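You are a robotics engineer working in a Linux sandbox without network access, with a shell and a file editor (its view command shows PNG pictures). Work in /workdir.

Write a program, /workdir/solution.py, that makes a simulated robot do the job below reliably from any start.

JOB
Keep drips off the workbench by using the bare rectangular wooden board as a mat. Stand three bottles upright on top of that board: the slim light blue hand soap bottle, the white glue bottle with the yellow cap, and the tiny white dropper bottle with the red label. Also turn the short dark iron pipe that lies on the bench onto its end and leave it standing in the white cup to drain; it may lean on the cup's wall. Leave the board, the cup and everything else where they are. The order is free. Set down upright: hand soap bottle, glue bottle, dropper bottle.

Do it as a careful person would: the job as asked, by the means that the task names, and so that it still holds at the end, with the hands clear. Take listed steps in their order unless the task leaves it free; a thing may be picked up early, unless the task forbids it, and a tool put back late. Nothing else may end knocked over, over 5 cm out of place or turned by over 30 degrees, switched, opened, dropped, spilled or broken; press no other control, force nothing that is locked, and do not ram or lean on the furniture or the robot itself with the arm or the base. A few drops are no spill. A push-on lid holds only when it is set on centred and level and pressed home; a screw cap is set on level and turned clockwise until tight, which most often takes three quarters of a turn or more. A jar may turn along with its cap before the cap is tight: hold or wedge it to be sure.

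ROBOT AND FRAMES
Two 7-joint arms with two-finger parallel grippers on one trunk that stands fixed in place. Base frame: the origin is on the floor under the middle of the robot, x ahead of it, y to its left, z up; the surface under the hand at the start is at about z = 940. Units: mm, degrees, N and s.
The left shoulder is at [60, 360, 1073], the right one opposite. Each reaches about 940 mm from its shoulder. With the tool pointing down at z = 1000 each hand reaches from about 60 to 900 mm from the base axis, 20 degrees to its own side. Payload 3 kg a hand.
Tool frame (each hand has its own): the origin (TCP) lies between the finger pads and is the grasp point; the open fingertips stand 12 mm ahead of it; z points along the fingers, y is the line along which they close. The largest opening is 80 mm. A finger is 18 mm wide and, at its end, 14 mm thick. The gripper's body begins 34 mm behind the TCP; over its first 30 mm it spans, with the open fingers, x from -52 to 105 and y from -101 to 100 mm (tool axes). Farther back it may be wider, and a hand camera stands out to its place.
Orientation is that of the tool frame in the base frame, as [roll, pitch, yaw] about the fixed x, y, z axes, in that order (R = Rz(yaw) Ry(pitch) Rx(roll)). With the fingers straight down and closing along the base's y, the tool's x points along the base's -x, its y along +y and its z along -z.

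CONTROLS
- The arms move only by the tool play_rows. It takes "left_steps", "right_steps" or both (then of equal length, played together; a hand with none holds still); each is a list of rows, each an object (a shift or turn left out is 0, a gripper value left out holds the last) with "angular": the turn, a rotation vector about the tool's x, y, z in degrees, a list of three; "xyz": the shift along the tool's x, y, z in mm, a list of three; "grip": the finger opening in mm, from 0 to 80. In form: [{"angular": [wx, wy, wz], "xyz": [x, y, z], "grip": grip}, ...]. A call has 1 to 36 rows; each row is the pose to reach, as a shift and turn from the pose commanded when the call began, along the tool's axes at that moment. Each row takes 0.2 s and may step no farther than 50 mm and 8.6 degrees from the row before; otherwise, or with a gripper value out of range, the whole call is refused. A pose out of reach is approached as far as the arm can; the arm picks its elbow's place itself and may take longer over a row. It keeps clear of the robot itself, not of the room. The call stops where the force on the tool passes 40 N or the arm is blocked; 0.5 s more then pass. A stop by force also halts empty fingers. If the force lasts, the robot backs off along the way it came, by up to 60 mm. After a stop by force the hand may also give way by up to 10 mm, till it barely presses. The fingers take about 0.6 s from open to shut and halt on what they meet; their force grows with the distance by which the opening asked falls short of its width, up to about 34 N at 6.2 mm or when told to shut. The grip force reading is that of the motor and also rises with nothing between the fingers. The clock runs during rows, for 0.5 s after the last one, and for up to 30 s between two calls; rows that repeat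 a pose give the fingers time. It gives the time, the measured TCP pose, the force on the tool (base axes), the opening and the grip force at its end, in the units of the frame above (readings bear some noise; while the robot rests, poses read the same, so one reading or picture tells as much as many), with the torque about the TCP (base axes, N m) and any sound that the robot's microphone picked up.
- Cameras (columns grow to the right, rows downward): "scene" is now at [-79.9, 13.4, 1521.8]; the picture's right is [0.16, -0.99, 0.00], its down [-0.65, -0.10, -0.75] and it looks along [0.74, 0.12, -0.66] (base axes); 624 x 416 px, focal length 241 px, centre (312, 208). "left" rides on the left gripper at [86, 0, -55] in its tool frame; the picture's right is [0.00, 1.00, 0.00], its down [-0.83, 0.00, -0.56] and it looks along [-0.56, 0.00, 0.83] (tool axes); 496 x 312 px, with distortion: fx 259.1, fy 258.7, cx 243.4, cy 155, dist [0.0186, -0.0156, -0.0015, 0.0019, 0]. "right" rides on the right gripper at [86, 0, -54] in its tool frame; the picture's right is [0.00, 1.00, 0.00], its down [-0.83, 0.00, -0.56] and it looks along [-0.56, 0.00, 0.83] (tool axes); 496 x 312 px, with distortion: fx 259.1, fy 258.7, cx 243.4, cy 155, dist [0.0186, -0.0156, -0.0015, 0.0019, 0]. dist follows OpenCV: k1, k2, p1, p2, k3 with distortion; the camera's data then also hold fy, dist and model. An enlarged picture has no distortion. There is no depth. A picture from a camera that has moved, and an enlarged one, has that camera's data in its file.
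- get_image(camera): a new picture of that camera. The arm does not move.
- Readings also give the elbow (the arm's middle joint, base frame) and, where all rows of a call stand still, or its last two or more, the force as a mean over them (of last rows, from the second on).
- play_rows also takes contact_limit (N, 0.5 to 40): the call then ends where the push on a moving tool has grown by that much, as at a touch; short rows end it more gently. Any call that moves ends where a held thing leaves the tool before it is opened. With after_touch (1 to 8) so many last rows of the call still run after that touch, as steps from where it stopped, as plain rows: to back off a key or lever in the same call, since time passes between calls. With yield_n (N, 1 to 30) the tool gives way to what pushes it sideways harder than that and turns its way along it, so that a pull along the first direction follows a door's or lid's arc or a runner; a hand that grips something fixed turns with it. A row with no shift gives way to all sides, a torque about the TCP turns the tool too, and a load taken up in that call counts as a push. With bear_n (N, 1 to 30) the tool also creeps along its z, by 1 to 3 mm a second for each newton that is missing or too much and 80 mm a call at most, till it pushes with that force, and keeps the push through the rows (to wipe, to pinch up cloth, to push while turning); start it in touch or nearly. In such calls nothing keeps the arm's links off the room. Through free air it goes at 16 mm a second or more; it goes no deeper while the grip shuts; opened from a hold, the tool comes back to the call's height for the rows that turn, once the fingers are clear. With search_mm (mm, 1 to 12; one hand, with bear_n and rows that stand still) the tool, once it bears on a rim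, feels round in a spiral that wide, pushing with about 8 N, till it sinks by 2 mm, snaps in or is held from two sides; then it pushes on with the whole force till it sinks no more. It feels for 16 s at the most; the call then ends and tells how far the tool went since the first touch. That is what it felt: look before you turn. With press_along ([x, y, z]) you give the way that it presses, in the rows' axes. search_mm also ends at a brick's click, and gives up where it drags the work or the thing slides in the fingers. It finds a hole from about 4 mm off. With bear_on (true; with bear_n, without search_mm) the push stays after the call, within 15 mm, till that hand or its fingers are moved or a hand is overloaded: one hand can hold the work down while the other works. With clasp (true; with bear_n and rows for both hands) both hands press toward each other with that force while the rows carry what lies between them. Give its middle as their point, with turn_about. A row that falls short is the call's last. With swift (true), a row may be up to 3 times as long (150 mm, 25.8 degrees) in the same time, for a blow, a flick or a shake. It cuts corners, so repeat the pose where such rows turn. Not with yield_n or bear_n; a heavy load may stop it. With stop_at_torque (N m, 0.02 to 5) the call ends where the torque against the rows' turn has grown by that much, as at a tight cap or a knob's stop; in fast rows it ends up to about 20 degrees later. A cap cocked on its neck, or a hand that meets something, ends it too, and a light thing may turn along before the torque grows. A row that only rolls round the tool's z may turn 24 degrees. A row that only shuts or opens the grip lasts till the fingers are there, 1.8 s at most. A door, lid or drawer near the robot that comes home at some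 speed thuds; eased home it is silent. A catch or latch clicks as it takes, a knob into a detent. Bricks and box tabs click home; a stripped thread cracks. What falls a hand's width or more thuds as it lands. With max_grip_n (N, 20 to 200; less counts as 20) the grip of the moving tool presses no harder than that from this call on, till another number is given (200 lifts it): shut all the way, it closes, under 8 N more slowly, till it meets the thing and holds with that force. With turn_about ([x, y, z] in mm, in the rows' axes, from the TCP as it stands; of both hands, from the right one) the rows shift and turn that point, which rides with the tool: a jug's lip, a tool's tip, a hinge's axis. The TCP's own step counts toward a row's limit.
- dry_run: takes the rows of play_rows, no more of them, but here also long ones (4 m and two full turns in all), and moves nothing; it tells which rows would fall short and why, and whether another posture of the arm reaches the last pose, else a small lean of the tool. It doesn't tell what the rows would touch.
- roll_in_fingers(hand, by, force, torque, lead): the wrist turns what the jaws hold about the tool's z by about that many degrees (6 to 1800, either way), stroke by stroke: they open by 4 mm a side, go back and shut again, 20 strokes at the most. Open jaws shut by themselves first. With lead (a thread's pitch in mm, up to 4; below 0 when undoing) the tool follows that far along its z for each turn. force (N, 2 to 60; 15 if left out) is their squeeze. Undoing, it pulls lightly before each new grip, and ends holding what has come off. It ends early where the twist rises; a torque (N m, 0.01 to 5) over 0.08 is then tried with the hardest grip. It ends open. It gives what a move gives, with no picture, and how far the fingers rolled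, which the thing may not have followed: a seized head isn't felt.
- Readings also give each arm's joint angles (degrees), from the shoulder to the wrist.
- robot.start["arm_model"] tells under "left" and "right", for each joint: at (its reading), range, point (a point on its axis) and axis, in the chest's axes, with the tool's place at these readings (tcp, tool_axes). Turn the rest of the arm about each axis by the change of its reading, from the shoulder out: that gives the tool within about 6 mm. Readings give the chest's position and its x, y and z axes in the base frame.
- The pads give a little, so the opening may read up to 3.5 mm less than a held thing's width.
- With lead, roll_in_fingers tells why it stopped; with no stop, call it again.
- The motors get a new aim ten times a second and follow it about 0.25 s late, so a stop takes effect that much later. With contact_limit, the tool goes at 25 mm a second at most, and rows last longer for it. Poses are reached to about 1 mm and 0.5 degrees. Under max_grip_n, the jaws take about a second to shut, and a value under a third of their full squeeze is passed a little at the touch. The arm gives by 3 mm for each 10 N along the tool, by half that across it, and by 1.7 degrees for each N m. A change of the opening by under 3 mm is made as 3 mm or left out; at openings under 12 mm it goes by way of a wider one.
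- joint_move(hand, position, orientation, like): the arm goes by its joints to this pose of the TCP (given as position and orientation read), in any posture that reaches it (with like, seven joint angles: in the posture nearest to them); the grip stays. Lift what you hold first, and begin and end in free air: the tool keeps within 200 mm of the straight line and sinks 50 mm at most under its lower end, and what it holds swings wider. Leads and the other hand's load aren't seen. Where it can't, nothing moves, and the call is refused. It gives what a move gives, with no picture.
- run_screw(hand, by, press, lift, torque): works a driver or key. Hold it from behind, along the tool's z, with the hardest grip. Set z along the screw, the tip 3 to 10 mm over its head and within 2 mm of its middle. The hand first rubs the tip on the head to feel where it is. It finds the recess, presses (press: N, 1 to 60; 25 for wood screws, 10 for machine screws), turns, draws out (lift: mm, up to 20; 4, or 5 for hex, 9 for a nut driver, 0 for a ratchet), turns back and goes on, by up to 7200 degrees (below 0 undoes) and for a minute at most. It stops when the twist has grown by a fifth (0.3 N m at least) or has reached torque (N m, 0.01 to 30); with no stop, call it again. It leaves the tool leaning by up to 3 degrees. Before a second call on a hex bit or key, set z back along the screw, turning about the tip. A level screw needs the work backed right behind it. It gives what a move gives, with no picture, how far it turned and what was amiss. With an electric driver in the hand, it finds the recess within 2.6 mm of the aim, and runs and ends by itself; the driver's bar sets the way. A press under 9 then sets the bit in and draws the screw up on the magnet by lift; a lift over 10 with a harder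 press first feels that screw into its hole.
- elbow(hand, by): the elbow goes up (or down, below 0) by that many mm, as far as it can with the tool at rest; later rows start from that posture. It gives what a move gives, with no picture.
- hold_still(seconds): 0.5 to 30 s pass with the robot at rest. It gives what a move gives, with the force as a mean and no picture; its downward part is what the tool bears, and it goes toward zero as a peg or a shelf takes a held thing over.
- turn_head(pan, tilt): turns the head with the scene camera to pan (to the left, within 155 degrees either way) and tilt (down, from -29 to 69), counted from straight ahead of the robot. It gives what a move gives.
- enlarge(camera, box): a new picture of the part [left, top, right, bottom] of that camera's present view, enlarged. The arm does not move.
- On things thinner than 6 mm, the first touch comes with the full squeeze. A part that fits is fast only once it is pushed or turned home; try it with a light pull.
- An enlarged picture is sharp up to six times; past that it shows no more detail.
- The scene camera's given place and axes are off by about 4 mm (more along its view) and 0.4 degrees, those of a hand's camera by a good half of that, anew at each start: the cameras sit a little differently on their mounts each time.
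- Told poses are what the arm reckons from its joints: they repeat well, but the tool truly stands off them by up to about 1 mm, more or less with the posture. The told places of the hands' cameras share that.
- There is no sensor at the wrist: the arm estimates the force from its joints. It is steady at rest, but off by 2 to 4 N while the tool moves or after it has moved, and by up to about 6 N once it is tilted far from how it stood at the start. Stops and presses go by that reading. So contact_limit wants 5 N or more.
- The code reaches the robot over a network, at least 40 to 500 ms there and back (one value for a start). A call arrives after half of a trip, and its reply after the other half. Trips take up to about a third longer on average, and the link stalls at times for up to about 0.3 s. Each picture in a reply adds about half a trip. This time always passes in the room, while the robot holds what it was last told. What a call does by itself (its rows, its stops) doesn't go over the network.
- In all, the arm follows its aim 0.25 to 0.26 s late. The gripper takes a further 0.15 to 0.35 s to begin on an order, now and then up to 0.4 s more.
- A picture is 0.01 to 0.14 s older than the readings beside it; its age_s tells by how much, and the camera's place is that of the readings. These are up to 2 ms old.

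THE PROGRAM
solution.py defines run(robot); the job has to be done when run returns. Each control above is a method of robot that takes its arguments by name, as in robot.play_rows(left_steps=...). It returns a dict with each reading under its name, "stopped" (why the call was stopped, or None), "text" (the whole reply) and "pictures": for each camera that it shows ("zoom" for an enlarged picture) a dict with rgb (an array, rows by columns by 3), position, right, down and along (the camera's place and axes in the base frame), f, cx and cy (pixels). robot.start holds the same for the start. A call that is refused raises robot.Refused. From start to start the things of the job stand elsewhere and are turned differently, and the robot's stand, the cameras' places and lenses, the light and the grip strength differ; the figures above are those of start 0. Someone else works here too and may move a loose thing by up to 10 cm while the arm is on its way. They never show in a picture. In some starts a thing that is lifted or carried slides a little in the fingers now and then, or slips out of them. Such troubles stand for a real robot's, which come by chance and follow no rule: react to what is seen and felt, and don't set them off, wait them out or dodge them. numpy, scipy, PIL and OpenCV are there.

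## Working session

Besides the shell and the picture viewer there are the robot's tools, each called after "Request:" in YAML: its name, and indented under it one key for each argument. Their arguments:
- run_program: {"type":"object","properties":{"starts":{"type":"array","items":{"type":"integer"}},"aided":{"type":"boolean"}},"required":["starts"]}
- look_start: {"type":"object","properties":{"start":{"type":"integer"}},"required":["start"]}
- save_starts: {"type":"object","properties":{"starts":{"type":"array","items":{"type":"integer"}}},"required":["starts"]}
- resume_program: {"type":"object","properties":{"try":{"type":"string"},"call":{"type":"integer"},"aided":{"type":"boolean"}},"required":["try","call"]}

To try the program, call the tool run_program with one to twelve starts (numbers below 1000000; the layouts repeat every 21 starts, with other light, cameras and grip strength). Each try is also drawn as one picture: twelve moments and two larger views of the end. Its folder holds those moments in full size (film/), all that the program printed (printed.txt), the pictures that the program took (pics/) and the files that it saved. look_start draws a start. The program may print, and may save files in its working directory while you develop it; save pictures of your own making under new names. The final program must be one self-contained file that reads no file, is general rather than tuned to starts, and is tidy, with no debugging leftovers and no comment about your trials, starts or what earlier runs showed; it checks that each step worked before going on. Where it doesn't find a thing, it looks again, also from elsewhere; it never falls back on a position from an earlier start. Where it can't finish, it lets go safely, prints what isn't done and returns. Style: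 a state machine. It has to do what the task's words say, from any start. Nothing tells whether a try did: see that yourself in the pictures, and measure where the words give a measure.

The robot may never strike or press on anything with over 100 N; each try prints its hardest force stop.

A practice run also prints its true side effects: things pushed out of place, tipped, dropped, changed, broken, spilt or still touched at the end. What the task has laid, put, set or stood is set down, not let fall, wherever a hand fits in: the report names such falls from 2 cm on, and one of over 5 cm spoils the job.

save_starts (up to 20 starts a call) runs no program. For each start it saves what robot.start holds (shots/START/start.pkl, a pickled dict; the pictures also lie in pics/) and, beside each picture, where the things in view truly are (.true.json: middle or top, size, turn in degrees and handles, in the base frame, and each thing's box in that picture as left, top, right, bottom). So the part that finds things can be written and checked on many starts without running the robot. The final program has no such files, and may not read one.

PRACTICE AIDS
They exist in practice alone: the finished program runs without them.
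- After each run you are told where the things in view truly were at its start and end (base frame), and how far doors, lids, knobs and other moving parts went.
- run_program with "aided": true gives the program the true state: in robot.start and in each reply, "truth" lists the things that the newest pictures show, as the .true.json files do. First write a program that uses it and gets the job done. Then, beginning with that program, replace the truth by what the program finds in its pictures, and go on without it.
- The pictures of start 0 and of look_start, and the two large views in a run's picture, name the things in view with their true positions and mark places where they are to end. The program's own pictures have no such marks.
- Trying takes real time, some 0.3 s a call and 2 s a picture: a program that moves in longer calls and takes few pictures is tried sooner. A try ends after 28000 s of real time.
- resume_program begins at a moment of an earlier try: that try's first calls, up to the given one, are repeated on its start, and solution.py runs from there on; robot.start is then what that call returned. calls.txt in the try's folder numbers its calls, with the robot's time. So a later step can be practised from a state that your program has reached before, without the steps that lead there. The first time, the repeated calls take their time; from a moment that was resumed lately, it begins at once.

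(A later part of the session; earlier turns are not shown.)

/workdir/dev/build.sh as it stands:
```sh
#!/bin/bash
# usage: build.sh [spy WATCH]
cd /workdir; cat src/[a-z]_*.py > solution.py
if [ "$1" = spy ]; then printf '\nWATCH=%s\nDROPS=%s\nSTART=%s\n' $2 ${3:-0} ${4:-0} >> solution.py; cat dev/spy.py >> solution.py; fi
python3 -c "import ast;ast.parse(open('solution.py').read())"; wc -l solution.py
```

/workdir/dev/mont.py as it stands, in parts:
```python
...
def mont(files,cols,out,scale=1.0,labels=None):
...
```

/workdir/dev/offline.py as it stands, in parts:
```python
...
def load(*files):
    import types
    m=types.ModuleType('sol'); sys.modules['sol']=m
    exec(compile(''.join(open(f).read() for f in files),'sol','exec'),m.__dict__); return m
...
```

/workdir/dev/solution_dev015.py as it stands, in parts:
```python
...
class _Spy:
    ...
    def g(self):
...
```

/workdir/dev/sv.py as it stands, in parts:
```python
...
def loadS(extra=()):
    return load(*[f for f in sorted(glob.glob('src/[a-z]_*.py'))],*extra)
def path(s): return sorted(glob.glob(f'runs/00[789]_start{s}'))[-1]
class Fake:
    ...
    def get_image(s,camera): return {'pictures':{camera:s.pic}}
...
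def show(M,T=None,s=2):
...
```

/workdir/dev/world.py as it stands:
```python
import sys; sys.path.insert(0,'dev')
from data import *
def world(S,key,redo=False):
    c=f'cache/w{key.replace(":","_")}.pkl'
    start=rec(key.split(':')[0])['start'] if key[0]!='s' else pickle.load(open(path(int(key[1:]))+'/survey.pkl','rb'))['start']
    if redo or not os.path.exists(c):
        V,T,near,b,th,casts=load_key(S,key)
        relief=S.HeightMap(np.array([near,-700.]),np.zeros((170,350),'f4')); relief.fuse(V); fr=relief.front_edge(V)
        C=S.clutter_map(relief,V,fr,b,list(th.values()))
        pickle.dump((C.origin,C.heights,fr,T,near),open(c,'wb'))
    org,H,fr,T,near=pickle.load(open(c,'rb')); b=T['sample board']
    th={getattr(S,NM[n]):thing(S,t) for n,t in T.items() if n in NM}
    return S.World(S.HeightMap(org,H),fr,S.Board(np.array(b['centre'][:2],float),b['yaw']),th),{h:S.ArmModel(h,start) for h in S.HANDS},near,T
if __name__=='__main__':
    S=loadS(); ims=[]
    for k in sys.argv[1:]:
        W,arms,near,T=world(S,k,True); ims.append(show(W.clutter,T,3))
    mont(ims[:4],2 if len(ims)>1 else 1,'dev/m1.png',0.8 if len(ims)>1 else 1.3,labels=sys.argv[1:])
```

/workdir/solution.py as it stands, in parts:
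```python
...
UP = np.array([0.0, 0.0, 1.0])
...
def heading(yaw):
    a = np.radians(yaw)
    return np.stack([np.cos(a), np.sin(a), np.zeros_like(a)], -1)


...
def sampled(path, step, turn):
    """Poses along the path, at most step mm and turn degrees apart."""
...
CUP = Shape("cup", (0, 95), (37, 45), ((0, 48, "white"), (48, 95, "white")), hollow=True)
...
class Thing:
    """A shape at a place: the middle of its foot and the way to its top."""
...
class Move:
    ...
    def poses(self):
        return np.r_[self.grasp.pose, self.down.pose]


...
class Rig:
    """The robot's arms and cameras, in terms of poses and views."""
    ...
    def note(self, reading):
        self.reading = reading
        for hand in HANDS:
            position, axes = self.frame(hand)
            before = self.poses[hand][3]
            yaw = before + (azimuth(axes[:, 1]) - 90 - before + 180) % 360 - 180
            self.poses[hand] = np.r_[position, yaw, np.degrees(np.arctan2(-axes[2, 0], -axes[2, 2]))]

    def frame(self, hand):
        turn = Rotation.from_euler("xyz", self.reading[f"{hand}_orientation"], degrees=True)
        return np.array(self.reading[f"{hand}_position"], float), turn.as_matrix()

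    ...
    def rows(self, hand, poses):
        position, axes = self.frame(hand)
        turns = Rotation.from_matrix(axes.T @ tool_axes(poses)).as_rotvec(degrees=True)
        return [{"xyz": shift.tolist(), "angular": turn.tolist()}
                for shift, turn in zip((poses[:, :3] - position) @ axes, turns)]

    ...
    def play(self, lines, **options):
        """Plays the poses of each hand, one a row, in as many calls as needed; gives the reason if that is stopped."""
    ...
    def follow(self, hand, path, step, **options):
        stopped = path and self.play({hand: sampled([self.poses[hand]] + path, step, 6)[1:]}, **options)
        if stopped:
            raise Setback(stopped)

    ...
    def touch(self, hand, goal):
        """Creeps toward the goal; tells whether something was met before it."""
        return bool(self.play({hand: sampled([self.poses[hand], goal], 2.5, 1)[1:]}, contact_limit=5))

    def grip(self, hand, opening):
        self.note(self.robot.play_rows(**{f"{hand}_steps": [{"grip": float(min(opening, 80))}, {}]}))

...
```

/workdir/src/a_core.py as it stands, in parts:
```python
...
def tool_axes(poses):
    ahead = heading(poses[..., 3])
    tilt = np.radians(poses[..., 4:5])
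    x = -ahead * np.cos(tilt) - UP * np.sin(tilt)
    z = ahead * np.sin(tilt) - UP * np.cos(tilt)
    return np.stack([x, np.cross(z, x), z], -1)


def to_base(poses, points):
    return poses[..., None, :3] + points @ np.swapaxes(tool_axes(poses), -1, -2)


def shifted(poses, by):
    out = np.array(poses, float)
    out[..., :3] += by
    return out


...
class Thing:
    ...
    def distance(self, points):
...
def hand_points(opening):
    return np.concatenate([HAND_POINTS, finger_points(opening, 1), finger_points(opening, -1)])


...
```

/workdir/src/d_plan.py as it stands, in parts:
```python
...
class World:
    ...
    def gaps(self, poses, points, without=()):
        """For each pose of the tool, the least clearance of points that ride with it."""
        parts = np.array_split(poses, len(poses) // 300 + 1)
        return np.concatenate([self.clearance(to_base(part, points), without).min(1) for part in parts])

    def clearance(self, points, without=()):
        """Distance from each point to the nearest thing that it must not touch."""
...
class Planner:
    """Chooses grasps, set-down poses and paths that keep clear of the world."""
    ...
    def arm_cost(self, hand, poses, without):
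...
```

```bash
cd /workdir; cat dev/spy.py dev/t9.py dev/roll.py; ls runs/019_start105; cat runs/019_start105/printed.txt
```

```text
# ======================= DEV ONLY
import pickle, time, traceback
_NAMES={'hand cleaner bottle':SOAP,'wood glue bottle':GLUE,'water test dropper bottle':DROPPER,'iron pipe nipple':PIPE,'mixing cup':CUP}
_T={}; _LOG=open('log.txt','w'); _REC=[]; _J=[None]; _STATE=['']; _DROPPED=[]; _RNG=np.random.default_rng()
np.set_printoptions(precision=1,suppress=True,linewidth=220)
def _log(*a): print(*a,file=_LOG,flush=True)
_RECF=open('rec.pkl','wb')
def _keep(e): pickle.dump(e,_RECF); _RECF.flush()
def _see(r):
    for t in r.get('truth') or []:
        if t['name']=='fire starter block': continue
        o=_T.get(t['name']); _T[t['name']]=t
        if o and 'centre' in t and np.linalg.norm(np.subtract(o['centre'],t['centre']))>3:
            j=_J[0]; held=j and j.grasp and _NAMES.get(t['name']) is j.shape and _STATE[0] not in ('approach','align','reach')
            if not held: _log('   MOVED',t['name'],o['centre'],'->',t['centre'],'yaw',o.get('yaw'),t.get('yaw'),'tilt',t.get('tilt'),'in',_STATE[0])
class _Spy:
    def __init__(s,robot): s.r=robot; s.start=robot.start if 'arm_model' in robot.start and 'scene' in robot.start.get('pictures',{}) else dict(pickle.load(open(f'/workdir/shots/{START}/start.pkl','rb')),**{k:v for k,v in robot.start.items() if k.startswith(('left_','right_'))}); s.Refused=robot.Refused; s.n=0; _see(robot.start)
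    def __getattr__(s,k):
        def call(**kw):
            j=_J[0]
            if DROPS and k=='play_rows' and _STATE[0]=='carry' and j.goal in('board','cup') and j.shape not in _DROPPED and len(_DROPPED)<DROPS and len(kw[j.hand+'_steps'])>7 and _RNG.random()<0.7:
                rows=kw[j.hand+'_steps']; i=_RNG.integers(1,len(rows)-4); rows=[dict(x) for x in rows[:i+4]]; rows[i]['grip']=j.held_width+16; _DROPPED.append(j.shape)
                s.r.play_rows(**{j.hand+'_steps':rows}); r=s.r.play_rows(**{j.hand+'_steps':[{'grip':0},{}]}); s.n+=2
                _log('   SETBACK INJECTED at',r[j.hand+'_position'],r[j.hand+'_grip_width']); return dict(r,stopped='injected')
            r=getattr(s.r,k)(**kw); s.n+=1; _see(r)
            if k=='joint_move': _log('   SETBACK joint_move',kw['hand'],j.rig.reading[kw['hand']+'_joint angles'],r['stopped'])
            if k=='dry_run' and 'fall short' in r['text']: _log('   dry',r['text'][:300])
            if k=='play_rows':
                extra=[l for l in r['text'].split('\n') if not l.startswith(('left_','right_','chest','head','t:','truth'))]
                if j.grasp:
                    h=j.hand; q=np.array(r[h+'_joint angles']); j.rig.note(r); p=j.rig.poses[h]
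                    _log(' ',s.n,r['t'],h[0],len(kw.get(h+'_steps',[])),p,'w',r[h+'_grip_width'],'F',r[h+'_force'],'gap',Planner(j.world,j.rig.arms).link_gap(h,q[None],tuple(WORK)).round(),(r['stopped'] or '')[:70],[e[:150] for e in extra if 'sound' in e.lower() or 'heard' in e.lower()] or '')
                    if WATCH and (_STATE[0] in ('carry','release','lift') or _STATE[0]=='approach' and len(kw.get(h+'_steps',[]))>2):
                        r2=s.r.get_image(camera=h); s.n+=1; _see(r2)
                        _keep((_STATE[0]+'*',h,r2['pictures'][h],dict(r,truth=None),dict(_T),j.shape.name))
                        if j.holding:
                            t=[t for t in _T.values() if _NAMES.get(t['name']) is j.shape][0]
                            _log('     in hand: off',(np.array(t['centre'])-j.grasp.held.in_base(p).middle)@tool_axes(p),'tilt',t['tilt'],'' if any(x['name']==t['name'] for x in r2['truth']) else 'stale')
            if k=='get_image': _keep((_STATE[0],kw['camera'],r['pictures'][kw['camera']],dict(j.rig.reading,truth=None,pictures=None),dict(_T),j.surveys,j.grasp and (j.shape.name,j.goal,j.grasp.held.foot.copy(),j.grasp.held.axis.copy())))
            return r
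        return call
def _wrap(name):
    f=getattr(Job,name)
    def g(self):
        _STATE[0]=name; t=time.time(); _log(name,self.rig.robot.n)
        try: out=f(self)
        except Setback as e: _log('   SETBACK',name,str(e)[:90]); raise
        if name=='survey': _keep(dict(start=self.rig.robot.start if self.surveys==1 else None,near=self.near,mounts=self.rig.mounts,casts=self.casts))
        if name=='survey' and self.world:
            W=self.world; b=_T.get('sample board'); o=f'   SEEN front {W.front:.0f} board e{np.linalg.norm(W.board.centre-b["centre"][:2]) if b else -1:.0f}'
            for n,sh in _NAMES.items():
                t0=_T.get(n); th=W.things.get(sh)
                o+=f' {sh.name[:4]} '+('MISS' if th is None else f'e{np.linalg.norm(th.middle-t0["centre"]):.0f}' if t0 else f'{th.middle}')+('L' if th is not None and not th.upright else '')
            _log(o)
        if name=='lift' and self.goal=='back': _log('   SETBACK slid, put back')
        if name=='choose' and self.grasp: _log('   PLAN',self.shape.name[:4],self.goal,self.hand[0],self.grasp.pose.round(),round(self.grasp.cost),'->',self.down.pose.round(),round(self.down.cost),f'{time.time()-t:.0f}s')
        return out
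    g.__name__=name; setattr(Job,name,g)
for _n in 'calibrate survey choose approach align reach push take lift carry inspect lower release withdraw recover finish'.split():
    if hasattr(Job,_n): _wrap(_n)
def run(robot):
    j=Job(_Spy(robot)); _J[0]=j
    try: j.run()
    except Exception: traceback.print_exc(); _log(traceback.format_exc())
    import resource; _log('maxrss',resource.getrusage(0).ru_maxrss>>10,'cpu',round(time.process_time()))
import sys; sys.path.insert(0,'dev')
from world import *
S=loadS(); np.set_printoptions(precision=0,suppress=True,linewidth=200)
def d(m): return m and f'{m.grasp.held.shape.name[:4]}>{m.goal} {m.grasp.hand[0]} {m.grasp.pose} {m.grasp.cost:.0f} > {m.down.pose} {m.down.cost:.0f} ={m.cost:.0f}'
for key in sys.argv[1:]:
    W,arms,near,T=world(S,key); t0=time.time(); print(key,'ideal',d(S.Planner(W.keeping((S.PIPE,S.CUP)),arms).best_move(S.PIPE)),round(time.time()-t0))
    todo=[x for x in S.WORK if not S.is_placed(W,x)]
    for ms in S.next_moves(W,arms,todo,()):
        print('  list',len(ms),d(ms[0]) if ms else '',round(time.time()-t0)); P=S.Planner(W,arms); ok=False
        for m,way in P.carried(ms):
            h=m.grasp.hand; park=np.array([max(near+60,350),430*S.SIDE[h],1310,0,5.]); ready=S.backed(m.grasp.pose,70)
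            r=P.route(h,park,ready,m.grasp.opening)
            ok=r and P.keeps_posture(h,arms[h].solve(park[None])[0][0],[park]+r+[ready,m.grasp.pose]+way+[m.down.pose],m.grasp.held.shape)
            print('     ',d(m),bool(r),ok)
            if ok: break
        if ok: break
# realistic falls: the thing topples, rolls till contact; is there any grasp?
import sys; sys.path.insert(0,'dev')
from mc import *
from t5 import true_gap, boxd
def fall(seed,only=None):
    rng=np.random.default_rng(seed); key=f's{seed%21}'; W,arms,near,steps=plan(key); T=world(S,key)[3]; by={s.name:s for s in W.things}
    for k in range(21):
        T0=pickle.load(open(f'cache/ws{k}.pkl','rb'))[3]; d=np.subtract(T['drain auger box']['centre'],T0['drain auger box']['centre'])
        for n,t in T0.items():
            if n not in T and n not in NM and 'centre' in t: T[n]=dict(t,centre=np.add(t['centre'],d))
    steps=[s for s in steps if only is None or (s[1]=='iron pipe')==only]
    th,name,way=steps[rng.integers(len(steps))]; sh=by[name]; W.things={by[k]:S.Thing(by[k],*v) for k,v in th.items()}
    def gaps(t):
        A=t.at(np.linspace(3,sh.length-3,14)); r=sh.radius_at(np.linspace(3,sh.length-3,14))
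        g={'clutter':(true_gap(T,A)-r).min(),'board':99 if t.foot[2]>975 else (-W.board.inset(A)-r).min()}
        for s,o in W.things.items():
            if s is not sh: g[s.name]=(o.distance(A)-r).min()
        return g
    for _ in range(999):
        xy=way[rng.integers(len(way)),:2]+rng.normal(0,30,2); yaw=rng.uniform(-180,180); a=S.heading(yaw)
        t=S.Thing(sh,np.r_[xy,940+sh.radius]-a*sh.length/2,a)
        if W.board.inset(t.middle)>10: t.foot[2]+=38
        if xy[0]>W.front+15 and min(gaps(t).values())>0 and np.linalg.norm(t.middle[:2]-W.things[S.CUP].foot[:2])>40: break
    why='free'; side=S.heading(yaw+90)*2
    for _ in range(int(rng.exponential(90)/2)):
        n=S.Thing(sh,t.foot+side,a)
        if n.foot[2]>975 and W.board.inset(n.middle)<-sh.radius-20: n.foot[2]-=38
        g=gaps(n)
        if min(g.values())<0.5: why=min(g,key=g.get); break
        t=n
    if t.foot[2]>975 and W.board.inset(t.middle)<0: return fall(seed+2100,only)
    if t.middle[0]<W.front: why='floor'
    W.things[sh]=t
    return W,arms,near,sh,t,why
def can(W,arms,sh,t):
    W=W.keeping((sh,S.CUP))
    for w in (W,None):
        P=S.Planner(w or W.slimmed(),arms)
        if any(P.grasps(h,t,True,k) for h in P.hands_for(t) for k in (True,False)): return True
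        M=sorted([m for h in S.HANDS for st in S.strokes(sh) for m in P.pushes(h,t,*st)],key=lambda m:m.cost)
        if M: m=M[0]; print('   push',w is None,m.grasp.hand,m.grasp.pose.round(),(m.down.pose-m.grasp.pose)[:2].round(),round((S.azimuth(m.down.pose-m.grasp.pose)-S.azimuth(t.axis))%360),round(m.grasp.cost),round(m.down.cost)); return True
    return False
if __name__=='__main__':
  for a in sys.argv[1:]:
    W,arms,near,sh,t,why=fall(int(a),int(a)<1000); m=t.middle
    ok=why!='floor' and can(W,arms,sh,t)
    print(a,'OK' if ok else 'BAD',sh.name[:4],why.split()[0],f'{m[0]-W.front:.0f},{m[1]:.0f},{m[2]-940:.0f} y{S.azimuth(t.axis):.0f}',flush=True)
calls.txt
film
film.png
log.txt
pics
printed.txt
rec.pkl
solution.py
carry: stopped in row 11 (right hand): the held thing left the tool; the commanded pose is now the measured one
carry: stopped in row 8 (right hand): the arm was blocked; the commanded pose is now the measured one
Done.
```

```bash
cd /workdir; grep -E "SEEN|PLAN|SETBACK|MOVED|^survey" runs/019_start105/log.txt | cut -c1-200; tail -3 runs/017_start105/calls.txt; cat runs/017_start105/printed.txt; python3 dev/t9.py 2>&1 | head -3; cat dev/world.py dev/data.py
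```

```text
survey 22
   SEEN front 510 board e1 hand e1 glue e1 drop e1 iron e1L cup e4
   PLAN glue board r [ 548. -276. 1085.   -0.   10.] 2 -> [ 712.  -56. 1123.   -0.   10.] 2 32s
survey 81
   SEEN front 510 board e1 hand e1 glue e0 drop e1 iron e1L cup e4
   PLAN drop board l [ 597.  151. 1005.    0.    0.] 2 -> [ 588.   -0. 1043.    0.   -0.] 1 30s
   SETBACK slid, put back
survey 137
   SETBACK joint_move right [-64.8, -39.0, 33.8, 112.5, 23.7, 96.6, -32.7] None
   SEEN front 510 board e1 hand e1 glue e0 drop e1 iron e1L cup e4
   PLAN drop board l [ 595.  151. 1005.    0.    0.] 2 -> [ 588.   -0. 1043.    0.   -0.] 1 30s
survey 197
   SEEN front 510 board e1 hand e1 glue e1 drop e1 iron e1L cup e4
   PLAN hand board l [ 811.  151. 1105.    0.   40.] 6 -> [ 592.  -62. 1143.    0.   40.] 5 32s
survey 258
   SEEN front 510 board e1 hand e1 glue e1 drop e1 iron e1L cup e3
survey 295
   SEEN front 510 board e1 hand e1 glue e1 drop e1 iron e1L cup e3
survey 332
   SETBACK joint_move right [-69.1, -41.0, 35.6, 112.1, 26.1, 98.2, -35.1] None
   SEEN front 510 board e1 hand e1 glue e1 drop e1 iron e1L cup e5
   PLAN glue board r [ 711.  -56. 1123.   45.   10.] 3 -> [ 708.    6. 1123.   -0.   10.] 6 36s
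survey 394
   SEEN front 510 board e1 hand e1 glue e1 drop e1 iron e1L cup e4
survey 431
   SEEN front 510 board e1 hand e1 glue e1 drop e1 iron e1L cup e3
survey 468
   SEEN front 510 board e1 hand e1 glue e0 drop e1 iron e2L cup e4
   PLAN hand end r [ 591.  -61. 1143.   -0.    0.] 2 -> [ 580. -400. 1105.   -0.   -0.] 9 84s
   SETBACK carry stopped in row 11 (right hand): the held thing left the tool; the commanded pose is now th
survey 522
   SEEN front 510 board e1 hand e1L glue e1 drop e1 iron e1L cup e4
   PLAN hand open r [ 555. -314.  958.   65.   30.] 10 -> [ 586. -462.  958.  105.   30.] 12 51s
survey 587
   SETBACK joint_move right [-76.9, -45.0, 38.7, 111.5, 30.2, 100.8, -39.4] None
   SEEN front 510 board e1 hand e2L glue e1 drop e1 iron e1L cup e3
   PLAN hand board r [ 582. -450.  958.  -76.  -10.] 5 -> [ 651.  -60. 1084.   75.   80.] 6 48s
   MOVED iron pipe nipple [673.0, -246.0, 953.0] -> [674.0, -233.0, 953.0] yaw 179.0 -180.0 tilt 6 in carry
   MOVED mixing cup [657.0, -301.0, 988.0] -> [737.0, -289.0, 988.0] yaw 3.0 10.0 tilt 0 in carry
   SETBACK carry stopped in row 8 (right hand): the arm was blocked; the commanded pose is now the measured
survey 663
   SEEN front 510 board e4 hand e2L glue e1 drop e1 iron e1L cup e4
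   PLAN iron end r [ 640. -234.  957.   -0.   30.] 10 -> [ 580. -235. 1025.   90.  -60.] 5 37s
survey 728
   SEEN front 510 board e1 hand e2L glue e1 drop e1 iron e1 cup e3
   PLAN hand board r [ 582. -446.  958.  -76.  -10.] 5 -> [ 652.  -60. 1084.   90.   80.] 6 29s
survey 795
   SETBACK joint_move right [-62.5, -38.3, 32.7, 112.6, 22.4, 96.0, -31.6] None
   SEEN front 510 board e1 hand e0 glue e1 drop e1 iron e0 cup e3
   PLAN iron cup r [ 581. -240. 1015.   -0.    0.] 2 -> [ 736. -287. 1019.   -0.   -0.] 14 22s
   MOVED mixing cup [737.0, -289.0, 988.0] -> [736.0, -286.0, 988.0] yaw 10.0 9.0 tilt 0 in release
survey 858
   SEEN front 510 board e1 hand e1 glue e1 drop e1 iron e3 cup e3
566 855.8 s get_image
567 855.9 s get_image
568 858.8 s play_rows
carry: stopped in row 20 (right hand): the held thing left the tool; the commanded pose is now the measured one
Not done: iron pipe.
import sys; sys.path.insert(0,'dev')
from data import *
def world(S,key,redo=False):
    c=f'cache/w{key.replace(":","_")}.pkl'
    start=rec(key.split(':')[0])['start'] if key[0]!='s' else pickle.load(open(path(int(key[1:]))+'/survey.pkl','rb'))['start']
    if redo or not os.path.exists(c):
        V,T,near,b,th,casts=load_key(S,key)
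        relief=S.HeightMap(np.array([near,-700.]),np.zeros((170,350),'f4')); relief.fuse(V); fr=relief.front_edge(V)
        C=S.clutter_map(relief,V,fr,b,list(th.values()))
        pickle.dump((C.origin,C.heights,fr,T,near),open(c,'wb'))
    org,H,fr,T,near=pickle.load(open(c,'rb')); b=T['sample board']
    th={getattr(S,NM[n]):thing(S,t) for n,t in T.items() if n in NM}
    return S.World(S.HeightMap(org,H),fr,S.Board(np.array(b['centre'][:2],float),b['yaw']),th),{h:S.ArmModel(h,start) for h in S.HANDS},near,T
if __name__=='__main__':
    S=loadS(); ims=[]
    for k in sys.argv[1:]:
        W,arms,near,T=world(S,k,True); ims.append(show(W.clutter,T,3))
    mont(ims[:4],2 if len(ims)>1 else 1,'dev/m1.png',0.8 if len(ims)>1 else 1.3,labels=sys.argv[1:])
import sys; sys.path.insert(0,'dev')
from sv import *
import functools
NM={'hand cleaner bottle':'SOAP','wood glue bottle':'GLUE','water test dropper bottle':'DROPPER','iron pipe nipple':'PIPE','mixing cup':'CUP'}
def thing(S,t):
    sh=getattr(S,NM[t['name']]); c=np.array(t['centre'],float); lo,hi=t['foot_top_z']
    if hi-lo<2*sh.radius+16 and sh is not S.CUP:
        a=S.heading(np.float64(t['yaw'])); return S.Thing(sh,np.r_[c[:2],(978 if c[2]>975 else 940)+sh.radius]-a*sh.length/2,a)
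    return S.Thing(sh,np.r_[c[:2],c[2]-sh.length/2])
@functools.lru_cache(2)
def rec(run):
    f=open(f'runs/{run}/rec.pkl','rb'); R=dict(rec=[])
    while True:
        try: e=pickle.load(f)
        except Exception: return R
        if isinstance(e,dict): R.update({k:v for k,v in e.items() if v is not None})
        else: R['rec'].append(e)
def view(S,R,e):
    f=Fake(R['start']); rig=S.Rig(f); rig.mounts=R['mounts']; rig.note(e[3]); f.pic=e[2]; return rig.look(e[1]),rig
def keys(run): return [f'{run}:{n}' for n in sorted({e[5] for e in rec(run)['rec'] if e[0]=='survey'})]
def load_key(S,key):
    if key[0]=='s':
        o,V,rig=survey(S,int(key[1:])); T=o['truth']; near=o['xe']
    else:
        run,n=key.split(':'); R=rec(run); E=[e for e in R['rec'] if e[0]=='survey' and e[5]==int(n)]
        V=[view(S,R,e)[0] for e in E]; T=E[-1][4]; near=R['near']; c=f'cache/z{run}_{n}.pkl'
        if os.path.exists(c):
            for v,z in zip(V,pickle.load(open(c,'rb'))): v.surface=z.astype('f4')/32
        else:
            for h in S.HANDS: S.measure_surfaces([v for v in V if v.camera==h])
            pickle.dump(np.array([np.rint(v.surface*32) for v in V]).astype('u2'),open(c,'wb'))
    casts={}
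    for h in S.HANDS:
        vs=[v for v in V if v.camera==h]; casts[h]=S.colour_cast(vs)
        for v in vs: S.sort_colours(v,casts[h])
    V=sorted(V,key=lambda v:v.camera)
    b=T['sample board']
    return V,T,near,S.Board(np.array(b['centre'][:2],float),b['yaw']),{getattr(S,NM[n]):thing(S,t) for n,t in T.items() if n in NM},casts
if __name__=='__main__':
    S=loadS()
    for run in sys.argv[1:]:
        for k in keys(run): load_key(S,k); print(k,flush=True)
```

```bash
cd /workdir; cat runs/021_start105/printed.txt | cut -c1-220 | head -30; python3 - <<'E'
import sys; sys.path.insert(0,'dev')
from world import *
S=loadS(); np.set_printoptions(precision=1,suppress=True,linewidth=200)
W,arms,near,T=world(S,'019_start105:5')
for n,t in T.items(): print(n,t.get('centre'),t.get('yaw'),t.get('size'))
c=np.array([673,-246,952.6])
for yaw in (89,-91,269):
  for tilt in (-45,-30,-20,-10,0,10,20,30,45):
    p=np.r_[c,yaw,tilt]; edge=S.tool_axes(p)@np.array([9*np.sign(tilt),0,12]); p=S.shifted(p,12.6*S.UP-edge)
    P=S.Planner(W,arms)
    print(yaw,tilt,p,W.gaps(p[None],S.hand_points(0),(S.PIPE,)),P.arm_cost('right',p[None],(S.PIPE,)),P.arm_cost('left',p[None],(S.PIPE,)))
E
```

```text
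start [ 396.3 -509.  1252.9   -0.2    4.5] [-0.7, 0.1, 0.3] [673.0, -246.0, 953.0] 179.0 [657.0, -301.0, 988.0] 
Traceback (most recent call last):
  File "solution.py", line 1746, in run
    rig.follow(h,[np.r_[p[:2],max(rig.poses[h][2],1030),p[3:]]],40); rig.follow(h,[shifted(p,20*UP)],20); show('above')
                                                                     ~~~~~~~~~~^^^^^^^^^^^^^^^^^^^^^^^^^
  File "solution.py", line 1408, in follow
    raise Setback(stopped)
<run_path>.Setback: stopped in row 14 (right hand): the force on the tool passed its limit at 45 N (the readings are from after the stop); the commanded pose is now the measured one
hand cleaner bottle [592.0, -62.0, 1073.0] 1.0 [34.0, 34.0, 190.0]
sample board [650.0, -29.0, 959.0] -178.0 [200.0, 140.0, 38.0]
wood glue bottle [711.0, -56.0, 1063.0] 130.0 [36.0, 36.0, 170.0]
water test dropper bottle [590.0, 1.0, 1023.0] 46.0 [24.0, 24.0, 90.0]
iron pipe nipple [673.0, -246.0, 953.0] 179.0 [100.0, 25.0, 26.0]
mixing cup [657.0, -301.0, 988.0] 3.0 [92.0, 88.0, 95.0]
shop rag [664.0, 484.0, 960.0] None None
torch gas knob [854.0, 542.0, 1225.0] None None
cutting oil can [760.0, 571.0, 1030.0] -80.0 [52.0, 52.0, 180.0]
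screwdriver [550.0, 632.0, 953.0] -86.0 [190.0, 24.0, 26.0]
leak finder can [780.0, 530.0, 1025.0] -100.0 [40.0, 40.0, 170.0]
green tape roll [920.0, 90.0, 1199.0] -90.0 [90.0, 90.0, 48.0]
fuse pack [801.0, -194.0, 982.0] -90.0 [22.0, 60.0, 85.0]
primer spray can [865.0, -238.0, 1035.0] -90.0 [56.0, 56.0, 190.0]
drain auger box [801.0, -36.0, 982.0] -90.0 [285.0, 70.0, 85.0]
iron tee [803.0, -313.0, 951.0] -70.0 [57.0, 40.0, 22.0]
spa filter box [920.0, 180.0, 1057.0] -90.0 [300.0, 140.0, 235.0]
torch igniter button [861.0, 542.0, 1270.0] None None
fire starter box [814.0, -514.0, 1045.0] -90.0 [230.0, 100.0, 210.0]
linseed oil bottle [920.0, -306.0, 1050.0] -90.0 [76.0, 76.0, 220.0]
packing tape roll [978.0, -514.0, 1386.0] -90.0 [104.0, 104.0, 70.0]
propane torch [880.0, 550.0, 1186.0] -90.0 [92.0, 76.0, 492.0]
laser level [890.0, 453.0, 1025.0] -90.0 [85.0, 70.0, 170.0]
staple box [1050.0, -87.0, 1000.0] -90.0 [180.0, 100.0, 120.0]
heater cold valve [1059.0, 88.0, 1458.0] None None
water heater cord [1096.0, 127.0, 1312.0] None None
heater hot valve [1059.0, 166.0, 1490.0] None None
level mount [973.0, 406.0, 990.0] -90.0 [60.0, 65.0, 100.0]
89 -45 [ 673.  -243.9  980.    89.   -45. ] [0.] [inf] [inf]
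89 -30 [ 673.  -247.8  980.1   89.   -30. ] [0.] [1.4] [inf]
89 -20 [ 672.9 -250.4  979.6   89.   -20. ] [0.] [1.4] [inf]
89 -10 [ 672.9 -252.8  978.6   89.   -10. ] [0.] [1.3] [inf]
89 0 [ 673.  -246.   977.2   89.     0. ] [0.] [1.3] [inf]
89 10 [ 673.1 -239.2  978.6   89.    10. ] [0.] [1.3] [inf]
89 20 [ 673.1 -241.6  979.6   89.    20. ] [0.] [1.3] [inf]
89 30 [ 673.  -244.2  980.1   89.    30. ] [0.] [2.8] [inf]
89 45 [ 673.  -248.1  980.    89.    45. ] [-4.8] [inf] [inf]
-91 -45 [ 673.  -248.1  980.   -91.   -45. ] [0.] [inf] [inf]
-91 -30 [ 673.  -244.2  980.1  -91.   -30. ] [0.] [2.8] [inf]
-91 -20 [ 673.1 -241.6  979.6  -91.   -20. ] [0.] [1.3] [inf]
-91 -10 [ 673.1 -239.2  978.6  -91.   -10. ] [0.] [1.3] [inf]
-91 0 [ 673.  -246.   977.2  -91.     0. ] [0.] [1.6] [inf]
-91 10 [ 672.9 -252.8  978.6  -91.    10. ] [0.] [4.] [inf]
-91 20 [ 672.9 -250.4  979.6  -91.    20. ] [0.] [inf] [inf]
-91 30 [ 673.  -247.8  980.1  -91.    30. ] [0.] [inf] [inf]
-91 45 [ 673.  -243.9  980.   -91.    45. ] [-4.8] [inf] [inf]
269 -45 [ 673.  -248.1  980.   269.   -45. ] [0.] [inf] [inf]
269 -30 [ 673.  -244.2  980.1  269.   -30. ] [0.] [inf] [inf]
269 -20 [ 673.1 -241.6  979.6  269.   -20. ] [0.] [inf] [inf]
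269 -10 [ 673.1 -239.2  978.6  269.   -10. ] [0.] [inf] [inf]
269 0 [ 673.  -246.   977.2  269.     0. ] [0.] [inf] [inf]
269 10 [ 672.9 -252.8  978.6  269.    10. ] [0.] [inf] [inf]
269 20 [ 672.9 -250.4  979.6  269.    20. ] [0.] [inf] [inf]
269 30 [ 673.  -247.8  980.1  269.    30. ] [0.] [inf] [inf]
269 45 [ 673.  -243.9  980.   269.    45. ] [-4.8] [inf] [inf]
```

```bash
cd /workdir; python3 - <<'E'
import sys; sys.path.insert(0,'dev')
from world import *
S=loadS(); np.set_printoptions(precision=1,suppress=True,linewidth=200)
W,arms,near,T=world(S,'019_start105:5')
for dx in (0,-30):
 c=np.array([673+dx,-246,952.6])
 for yaw,tilt in ((89,-30),(89,-20),(-91,10),(-91,20)):
    p=np.r_[c,yaw,tilt]; edge=S.tool_axes(p)@np.array([9*np.sign(tilt),0,12]); p=S.shifted(p,12.6*S.UP-edge)
    pts=S.to_base(p,S.hand_points(0)); g=W.clearance(pts,(S.PIPE,)); i=np.argsort(g)[:3]
    print(dx,yaw,tilt,g[i],pts[i].tolist(), W.things[S.CUP].distance(pts).min())
cv2.imwrite('dev/m1.png',cv2.resize(show(W.clutter,T,3),None,fx=1.3,fy=1.3)[...,::-1]) if 0 else mont([show(W.clutter,T,3)],1,'dev/m1.png',1.3)
E
```

```text
0 89 -30 [0. 0. 0.] [[775.662658662096, -208.92645118888717, 1010.5068236886871], [775.7731905695322, -202.59408245289669, 1021.47647880329], [659.7299238709935, -261.3592017868889, 974.2]] 0.0
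0 89 -20 [0.  0.5 1. ] [[659.7067818071736, -262.685009735184, 971.3563625798621], [652.4020874193802, -257.1603760470224, 1018.3444447125962], [666.0000160735071, -257.3977287745695, 1018.3444447125962]] 0.0
0 -91 10 [0. 0. 0.] [[679.4783275801794, -264.48794329016874, 1028.0111853290573], [659.6926091899401, -263.4969584327005, 968.3256671980048], [658.747311909111, -260.35431488251226, 986.0522067522245]] 0.0
0 -91 20 [0.  0.  0.5] [[678.3664448510776, -263.24914854662336, 1032.101264974498], [659.7067818071736, -262.685009735184, 971.3563625798621], [652.4020874193801, -257.1603760470224, 1018.3444447125962]] 0.0
-30 89 -30 [0.  2.1 2.1] [[655.7259639450597, -261.81296435425827, 974.2], [642.7279439080265, -261.5860830705736, 974.2], [642.7279439080265, -261.5860830705736, 974.2]] 0.0
-30 89 -20 [0.  0.  0.4] [[655.7028218812397, -263.1387723025533, 971.3563625798621], [663.195873381761, -257.8724342296636, 1018.3444447125962], [649.5979447276341, -257.6350815021165, 1018.3444447125962]] 0.0
-30 -91 10 [0. 0. 0.] [[656.7430473734898, -260.8429822627562, 986.0522067522245], [656.7157721663262, -262.4055778346317, 977.1889369751146], [654.7938336529054, -257.91598452808955, 1013.9741201919002]] 0.0
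-30 -91 20 [0. 0. 0.] [[637.0348376393052, -263.0513546070008, 1032.101264974498], [655.7028218812397, -263.1387723025533, 971.3563625798621], [663.195873381761, -257.8724342296636, 1018.3444447125962]] 0.0
```

View /workdir/dev/m1.png

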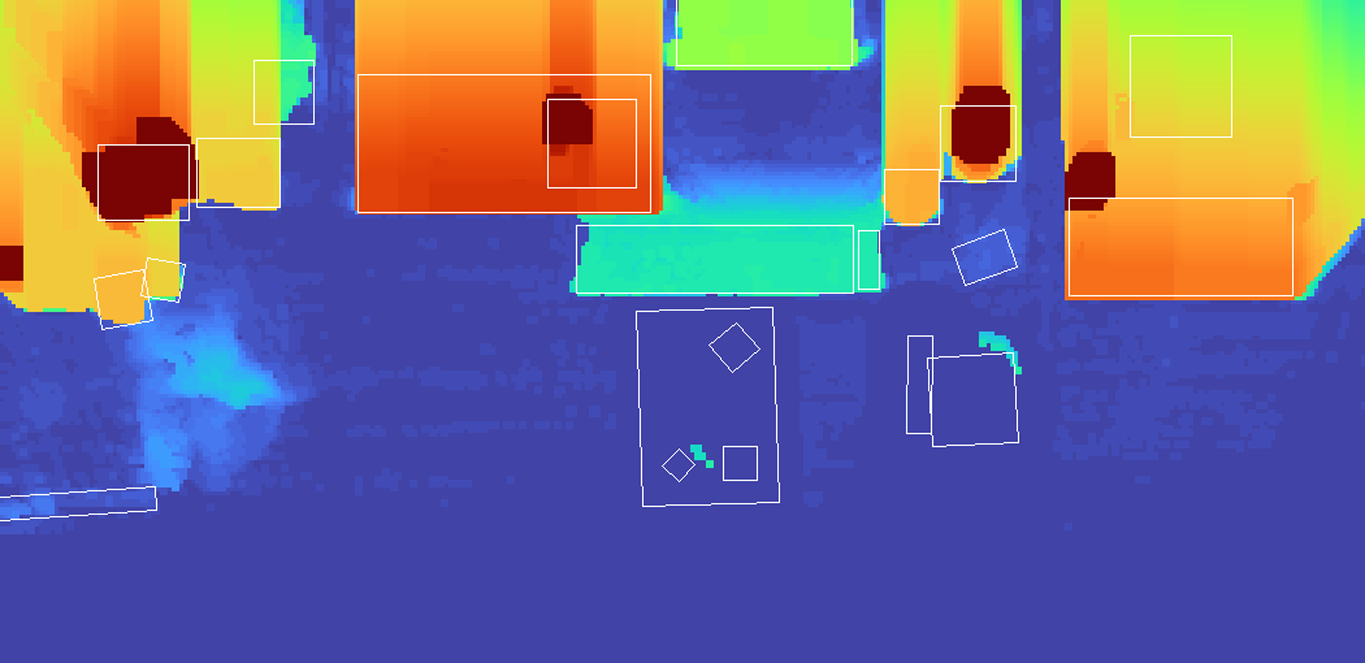

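```bash
cd /workdir; dev/build.sh; cp solution.py dev/solution_pre_drag.py; cat > dev/dragtest.py <<'E'

def run(robot):
    import pickle
    np.set_printoptions(precision=1,suppress=True,linewidth=200)
    T={}
    class R:
        start=dict(pickle.load(open('/workdir/shots/105/start.pkl','rb')),**{k:v for k,v in robot.start.items() if k.startswith(('left_','right_'))}); Refused=robot.Refused
        def __getattr__(s,k): return getattr(robot,k)
    rig=Rig(R()); h='right'
    def show(w):
        for t in robot.get_image(camera='scene')['truth']+robot.get_image(camera=h)['truth']: T[t['name']]=t
        p=T['iron pipe nipple']; print(w,rig.poses[h],rig.reading[h+'_force'],p['centre'],p['yaw'],T['mixing cup']['centre'],(rig.reading.get('stopped') or '')[:60])
        return np.array(p['centre'],float),p['yaw']
    c,yaw=show('start'); rig.grip(h,0)
    cup=Thing(CUP,np.array(T['mixing cup']['centre'],float)-47.5*UP)
    def pose(c,yaw,tilt,along):
        p=np.r_[c[:2],952.6,yaw,tilt]; p[:3]+=along*heading(np.float64(yaw+90))
        edge=tool_axes(p)@np.array([9*np.sign(tilt),0,12]); p=shifted(p,12.6*UP-edge)
        print('cup gap',cup.distance(to_base(p,hand_points(0))).min()); return p
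    for tilt,depth,along,way,kind in ((-30,2.0,42,1,'pos'),(-30,0,30,1,'bear')):
        y=90+((yaw-180+90)%180-90); p=pose(c,y,tilt,along)
        rig.follow(h,[np.r_[p[:2],max(rig.poses[h][2],1030),p[3:]]],40); rig.follow(h,[shifted(p,20*UP)],20); show('above')
        print(rig.touch(h,shifted(p,-8*UP))); show('touch')
        q=shifted(rig.poses[h],-depth*UP)
        if kind=='pos': rig.play({h:q[None]}); show('press')
        for k in (15,30):
            goal=shifted(q,way*k*heading(np.float64(y+90)))
            if kind=='pos': rig.play({h:sampled([np.r_[rig.poses[h][:2],q[2:]],goal],5,1)[1:]})
            else: rig.note(robot.play_rows(right_steps=[{}]*4+rig.rows(h,sampled([rig.poses[h],np.r_[goal[:2],rig.poses[h][2:]]],5,1)[1:]),bear_n=9,press_along=(-UP@rig.frame(h)[1]).tolist()))
            show(f'drag{k}')
        rig.follow(h,[shifted(rig.poses[h],50*UP)],10); c,yaw=show('up')
    robot.hold_still(seconds=4); show('later')
E
cat dev/dragtest.py >> solution.py
```

```text
1726 solution.py
```

Request:
resume_program:
  try: "017_start105"
  call: 568
  aided: true

```text
start 105: the program crashed; ended at 857 s after 6 calls; force stops 1, the hardest at 45 N; side effects: none; picture: runs/022_start105/film.png
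truly, at the start (base frame, mm): hand cleaner bottle middle [812.0, 152.0, 1035.0], turned 1.0 degrees; sample board middle [650.0, -29.0, 959.0], turned -178.0 degrees; wood glue bottle middle [549.0, -276.0, 1025.0], turned 130.0 degrees; water test dropper bottle middle [597.0, 151.0, 985.0], turned 48.0 degrees; iron pipe nipple middle [674.0, 279.0, 953.0], turned -121.0 degrees; mixing cup middle [657.0, -300.0, 988.0], turned 4.0 degrees; torch gas knob middle [854.0, 542.0, 1225.0], turned to 0.0 degrees (shut 0.0, open 120.0); shop rag middle [664.0, 484.0, 960.0], its own corners [[598.0, 562.0, 943.0], [585.0, 456.0, 947.0], [665.0, 377.0, 947.0], [731.0, 532.0, 943.0]], 39% lying open; leak finder can middle [780.0, 530.0, 1025.0], turned -100.0 degrees; green tape roll middle [920.0, 90.0, 1199.0], turned -90.0 degrees; cutting oil can middle [760.0, 571.0, 1030.0], turned -80.0 degrees; spa filter box middle [920.0, 180.0, 1057.0], turned -90.0 degrees; laser level middle [890.0, 453.0, 1025.0], turned -90.0 degrees; propane torch middle [880.0, 550.0, 1186.0], turned -90.0 degrees
truly, at the end (base frame, mm): hand cleaner bottle middle [706.0, 7.0, 1073.0], turned -70.0 degrees; sample board middle [650.0, -29.0, 959.0], turned -178.0 degrees; wood glue bottle middle [710.0, -58.0, 1063.0], turned 128.0 degrees; water test dropper bottle middle [586.0, 6.0, 1023.0], turned 56.0 degrees; iron pipe nipple middle [673.0, -246.0, 953.0], turned 179.0 degrees; mixing cup middle [662.0, -306.0, 987.0], turned -27.0 degrees; fuse pack middle [801.0, -194.0, 982.0], turned -90.0 degrees; iron tee middle [803.0, -313.0, 951.0], turned -70.0 degrees; drain auger box middle [801.0, -36.0, 982.0], turned -90.0 degrees; fire starter box middle [814.0, -514.0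, 1045.0], turned -90.0 degrees; shop rag middle [664.0, 484.0, 960.0], its own corners [[598.0, 562.0, 943.0], [585.0, 456.0, 947.0], [665.0, 377.0, 947.0], [731.0, 532.0, 943.0]], 39% lying open; torch gas knob middle [854.0, 542.0, 1225.0], turned to 0.0 degrees (shut 0.0, open 120.0); torch igniter button middle [861.0, 542.0, 1270.0], slid to -0.0 (shut 0.0, open 4.0); cutting oil can middle [760.0, 571.0, 1030.0], turned -80.0 degrees; screwdriver middle [550.0, 632.0, 953.0], turned -86.0 degrees; staple box middle [1050.0, -87.0, 1000.0], turned -90.0 degrees
truly, parts that move: torch gas knob turns from 0 (shut) to 120 (open) degrees: 0 at the start, 0 to 0 on the way, 0 at the end; torch igniter button slides from 0 (shut) to 4 (open) mm: -0 at the start, -0 to -0 on the way, -0 at the end; heater hot valve turns from 0 (shut) to 90 (open) degrees: 90 at the start, 90 to 90 on the way, 90 at the end; heater cold valve turns from 0 (shut) to 90 (open) degrees: 90 at the start, 90 to 90 on the way, 90 at the end
start [ 450.  -429.  1310.1   -0.     5.2] [-1.3, 0.5, 1.5] [673.0, -246.0, 953.0] 179.0 [657.0, -301.0, 988.0] 
cup gap 2.229189577661515
Traceback (most recent call last):
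  File "solution.py", line 1748, in run
    rig.follow(h,[np.r_[p[:2],max(rig.poses[h][2],1030),p[3:]]],40); rig.follow(h,[shifted(p,20*UP)],20); show('above')
                                                                     ~~~~~~~~~~^^^^^^^^^^^^^^^^^^^^^^^^^
  File "solution.py", line 1408, in follow
    raise Setback(stopped)
<run_path>.Setback: stopped in row 17 (right hand): the force on the tool passed its limit at 45 N (the readings are from after the stop); the commanded pose is now the measured one
```

```bash
cd /workdir; sed -i 's/max(rig.poses\[h\]\[2\],1030),p\[3:\]\]\],40)/rig.poses[h][2],p[3:]],shifted(p,90*UP)],40)/; s/(-30,2.0,42,1,/(-35,2.0,44,1,/' dev/dragtest.py; grep -n "90\*UP" dev/dragtest.py; dev/build.sh; cat dev/dragtest.py >> solution.py
```

```text
22:        rig.follow(h,[np.r_[p[:2],rig.poses[h][2],p[3:]],shifted(p,90*UP)],40); rig.follow(h,[shifted(p,20*UP)],20); show('above')
1726 solution.py
```

Request:
resume_program:
  try: "017_start105"
  call: 568
  aided: true

```text
start 105: the program crashed; ended at 856 s after 6 calls; force stops 1, the hardest at 42 N; side effects: none; picture: runs/023_start105/film.png
truly, at the start (base frame, mm): hand cleaner bottle middle [812.0, 152.0, 1035.0], turned 1.0 degrees; sample board middle [650.0, -29.0, 959.0], turned -178.0 degrees; wood glue bottle middle [549.0, -276.0, 1025.0], turned 130.0 degrees; water test dropper bottle middle [597.0, 151.0, 985.0], turned 48.0 degrees; iron pipe nipple middle [674.0, 279.0, 953.0], turned -121.0 degrees; mixing cup middle [657.0, -300.0, 988.0], turned 4.0 degrees; torch gas knob middle [854.0, 542.0, 1225.0], turned to 0.0 degrees (shut 0.0, open 120.0); shop rag middle [664.0, 484.0, 960.0], its own corners [[598.0, 562.0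, 943.0], [585.0, 456.0, 947.0], [665.0, 377.0, 947.0], [731.0, 532.0, 943.0]], 39% lying open; leak finder can middle [780.0, 530.0, 1025.0], turned -100.0 degrees; green tape roll middle [920.0, 90.0, 1199.0], turned -90.0 degrees; cutting oil can middle [760.0, 571.0, 1030.0], turned -80.0 degrees; spa filter box middle [920.0, 180.0, 1057.0], turned -90.0 degrees; laser level middle [890.0, 453.0, 1025.0], turned -90.0 degrees; propane torch middle [880.0, 550.0, 1186.0], turned -90.0 degrees
truly, at the end (base frame, mm): hand cleaner bottle middle [706.0, 7.0, 1073.0], turned -70.0 degrees; sample board middle [650.0, -29.0, 959.0], turned -178.0 degrees; wood glue bottle middle [710.0, -58.0, 1063.0], turned 128.0 degrees; water test dropper bottle middle [586.0, 6.0, 1023.0], turned 56.0 degrees; iron pipe nipple middle [673.0, -246.0, 953.0], turned 179.0 degrees; mixing cup middle [664.0, -303.0, 987.0], turned -47.0 degrees; fuse pack middle [801.0, -194.0, 982.0], turned -90.0 degrees; iron tee middle [803.0, -313.0, 951.0], turned -70.0 degrees; primer spray can middle [865.0, -238.0, 1035.0], turned -90.0 degrees; drain auger box middle [801.0, -36.0, 982.0], turned -90.0 degrees; linseed oil bottle middle [920.0, -306.0, 1050.0], turned -90.0 degrees; fire starter box middle [814.0, -514.0, 1045.0], turned -90.0 degrees; shop rag middle [664.0, 484.0, 960.0], its own corners [[598.0, 562.0, 943.0], [585.0, 456.0, 947.0], [665.0, 377.0, 947.0], [731.0, 532.0, 943.0]], 39% lying open; torch gas knob middle [854.0, 542.0, 1225.0], turned to 0.0 degrees (shut 0.0, open 120.0); torch igniter button middle [861.0, 542.0, 1270.0], slid to -0.0 (shut 0.0, open 4.0); cutting oil can middle [760.0, 571.0, 1030.0], turned -80.0 degrees
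truly, parts that move: torch gas knob turns from 0 (shut) to 120 (open) degrees: 0 at the start, 0 to 0 on the way, 0 at the end; torch igniter button slides from 0 (shut) to 4 (open) mm: -0 at the start, -0 to -0 on the way, -0 at the end
start [ 450.  -429.  1310.1   -0.     5.2] [-1.3, 0.5, 1.5] [673.0, -246.0, 953.0] 179.0 [657.0, -301.0, 988.0] 
cup gap 3.6070070790033384
Traceback (most recent call last):
  File "solution.py", line 1748, in run
    rig.follow(h,[np.r_[p[:2],rig.poses[h][2],p[3:]],shifted(p,90*UP)],40); rig.follow(h,[shifted(p,20*UP)],20); show('above')
                                                                            ~~~~~~~~~~^^^^^^^^^^^^^^^^^^^^^^^^^
  File "solution.py", line 1408, in follow
    raise Setback(stopped)
<run_path>.Setback: stopped in row 5 (right hand): the force on the tool passed its limit at 42 N (the readings are from after the stop); the commanded pose is now the measured one
```

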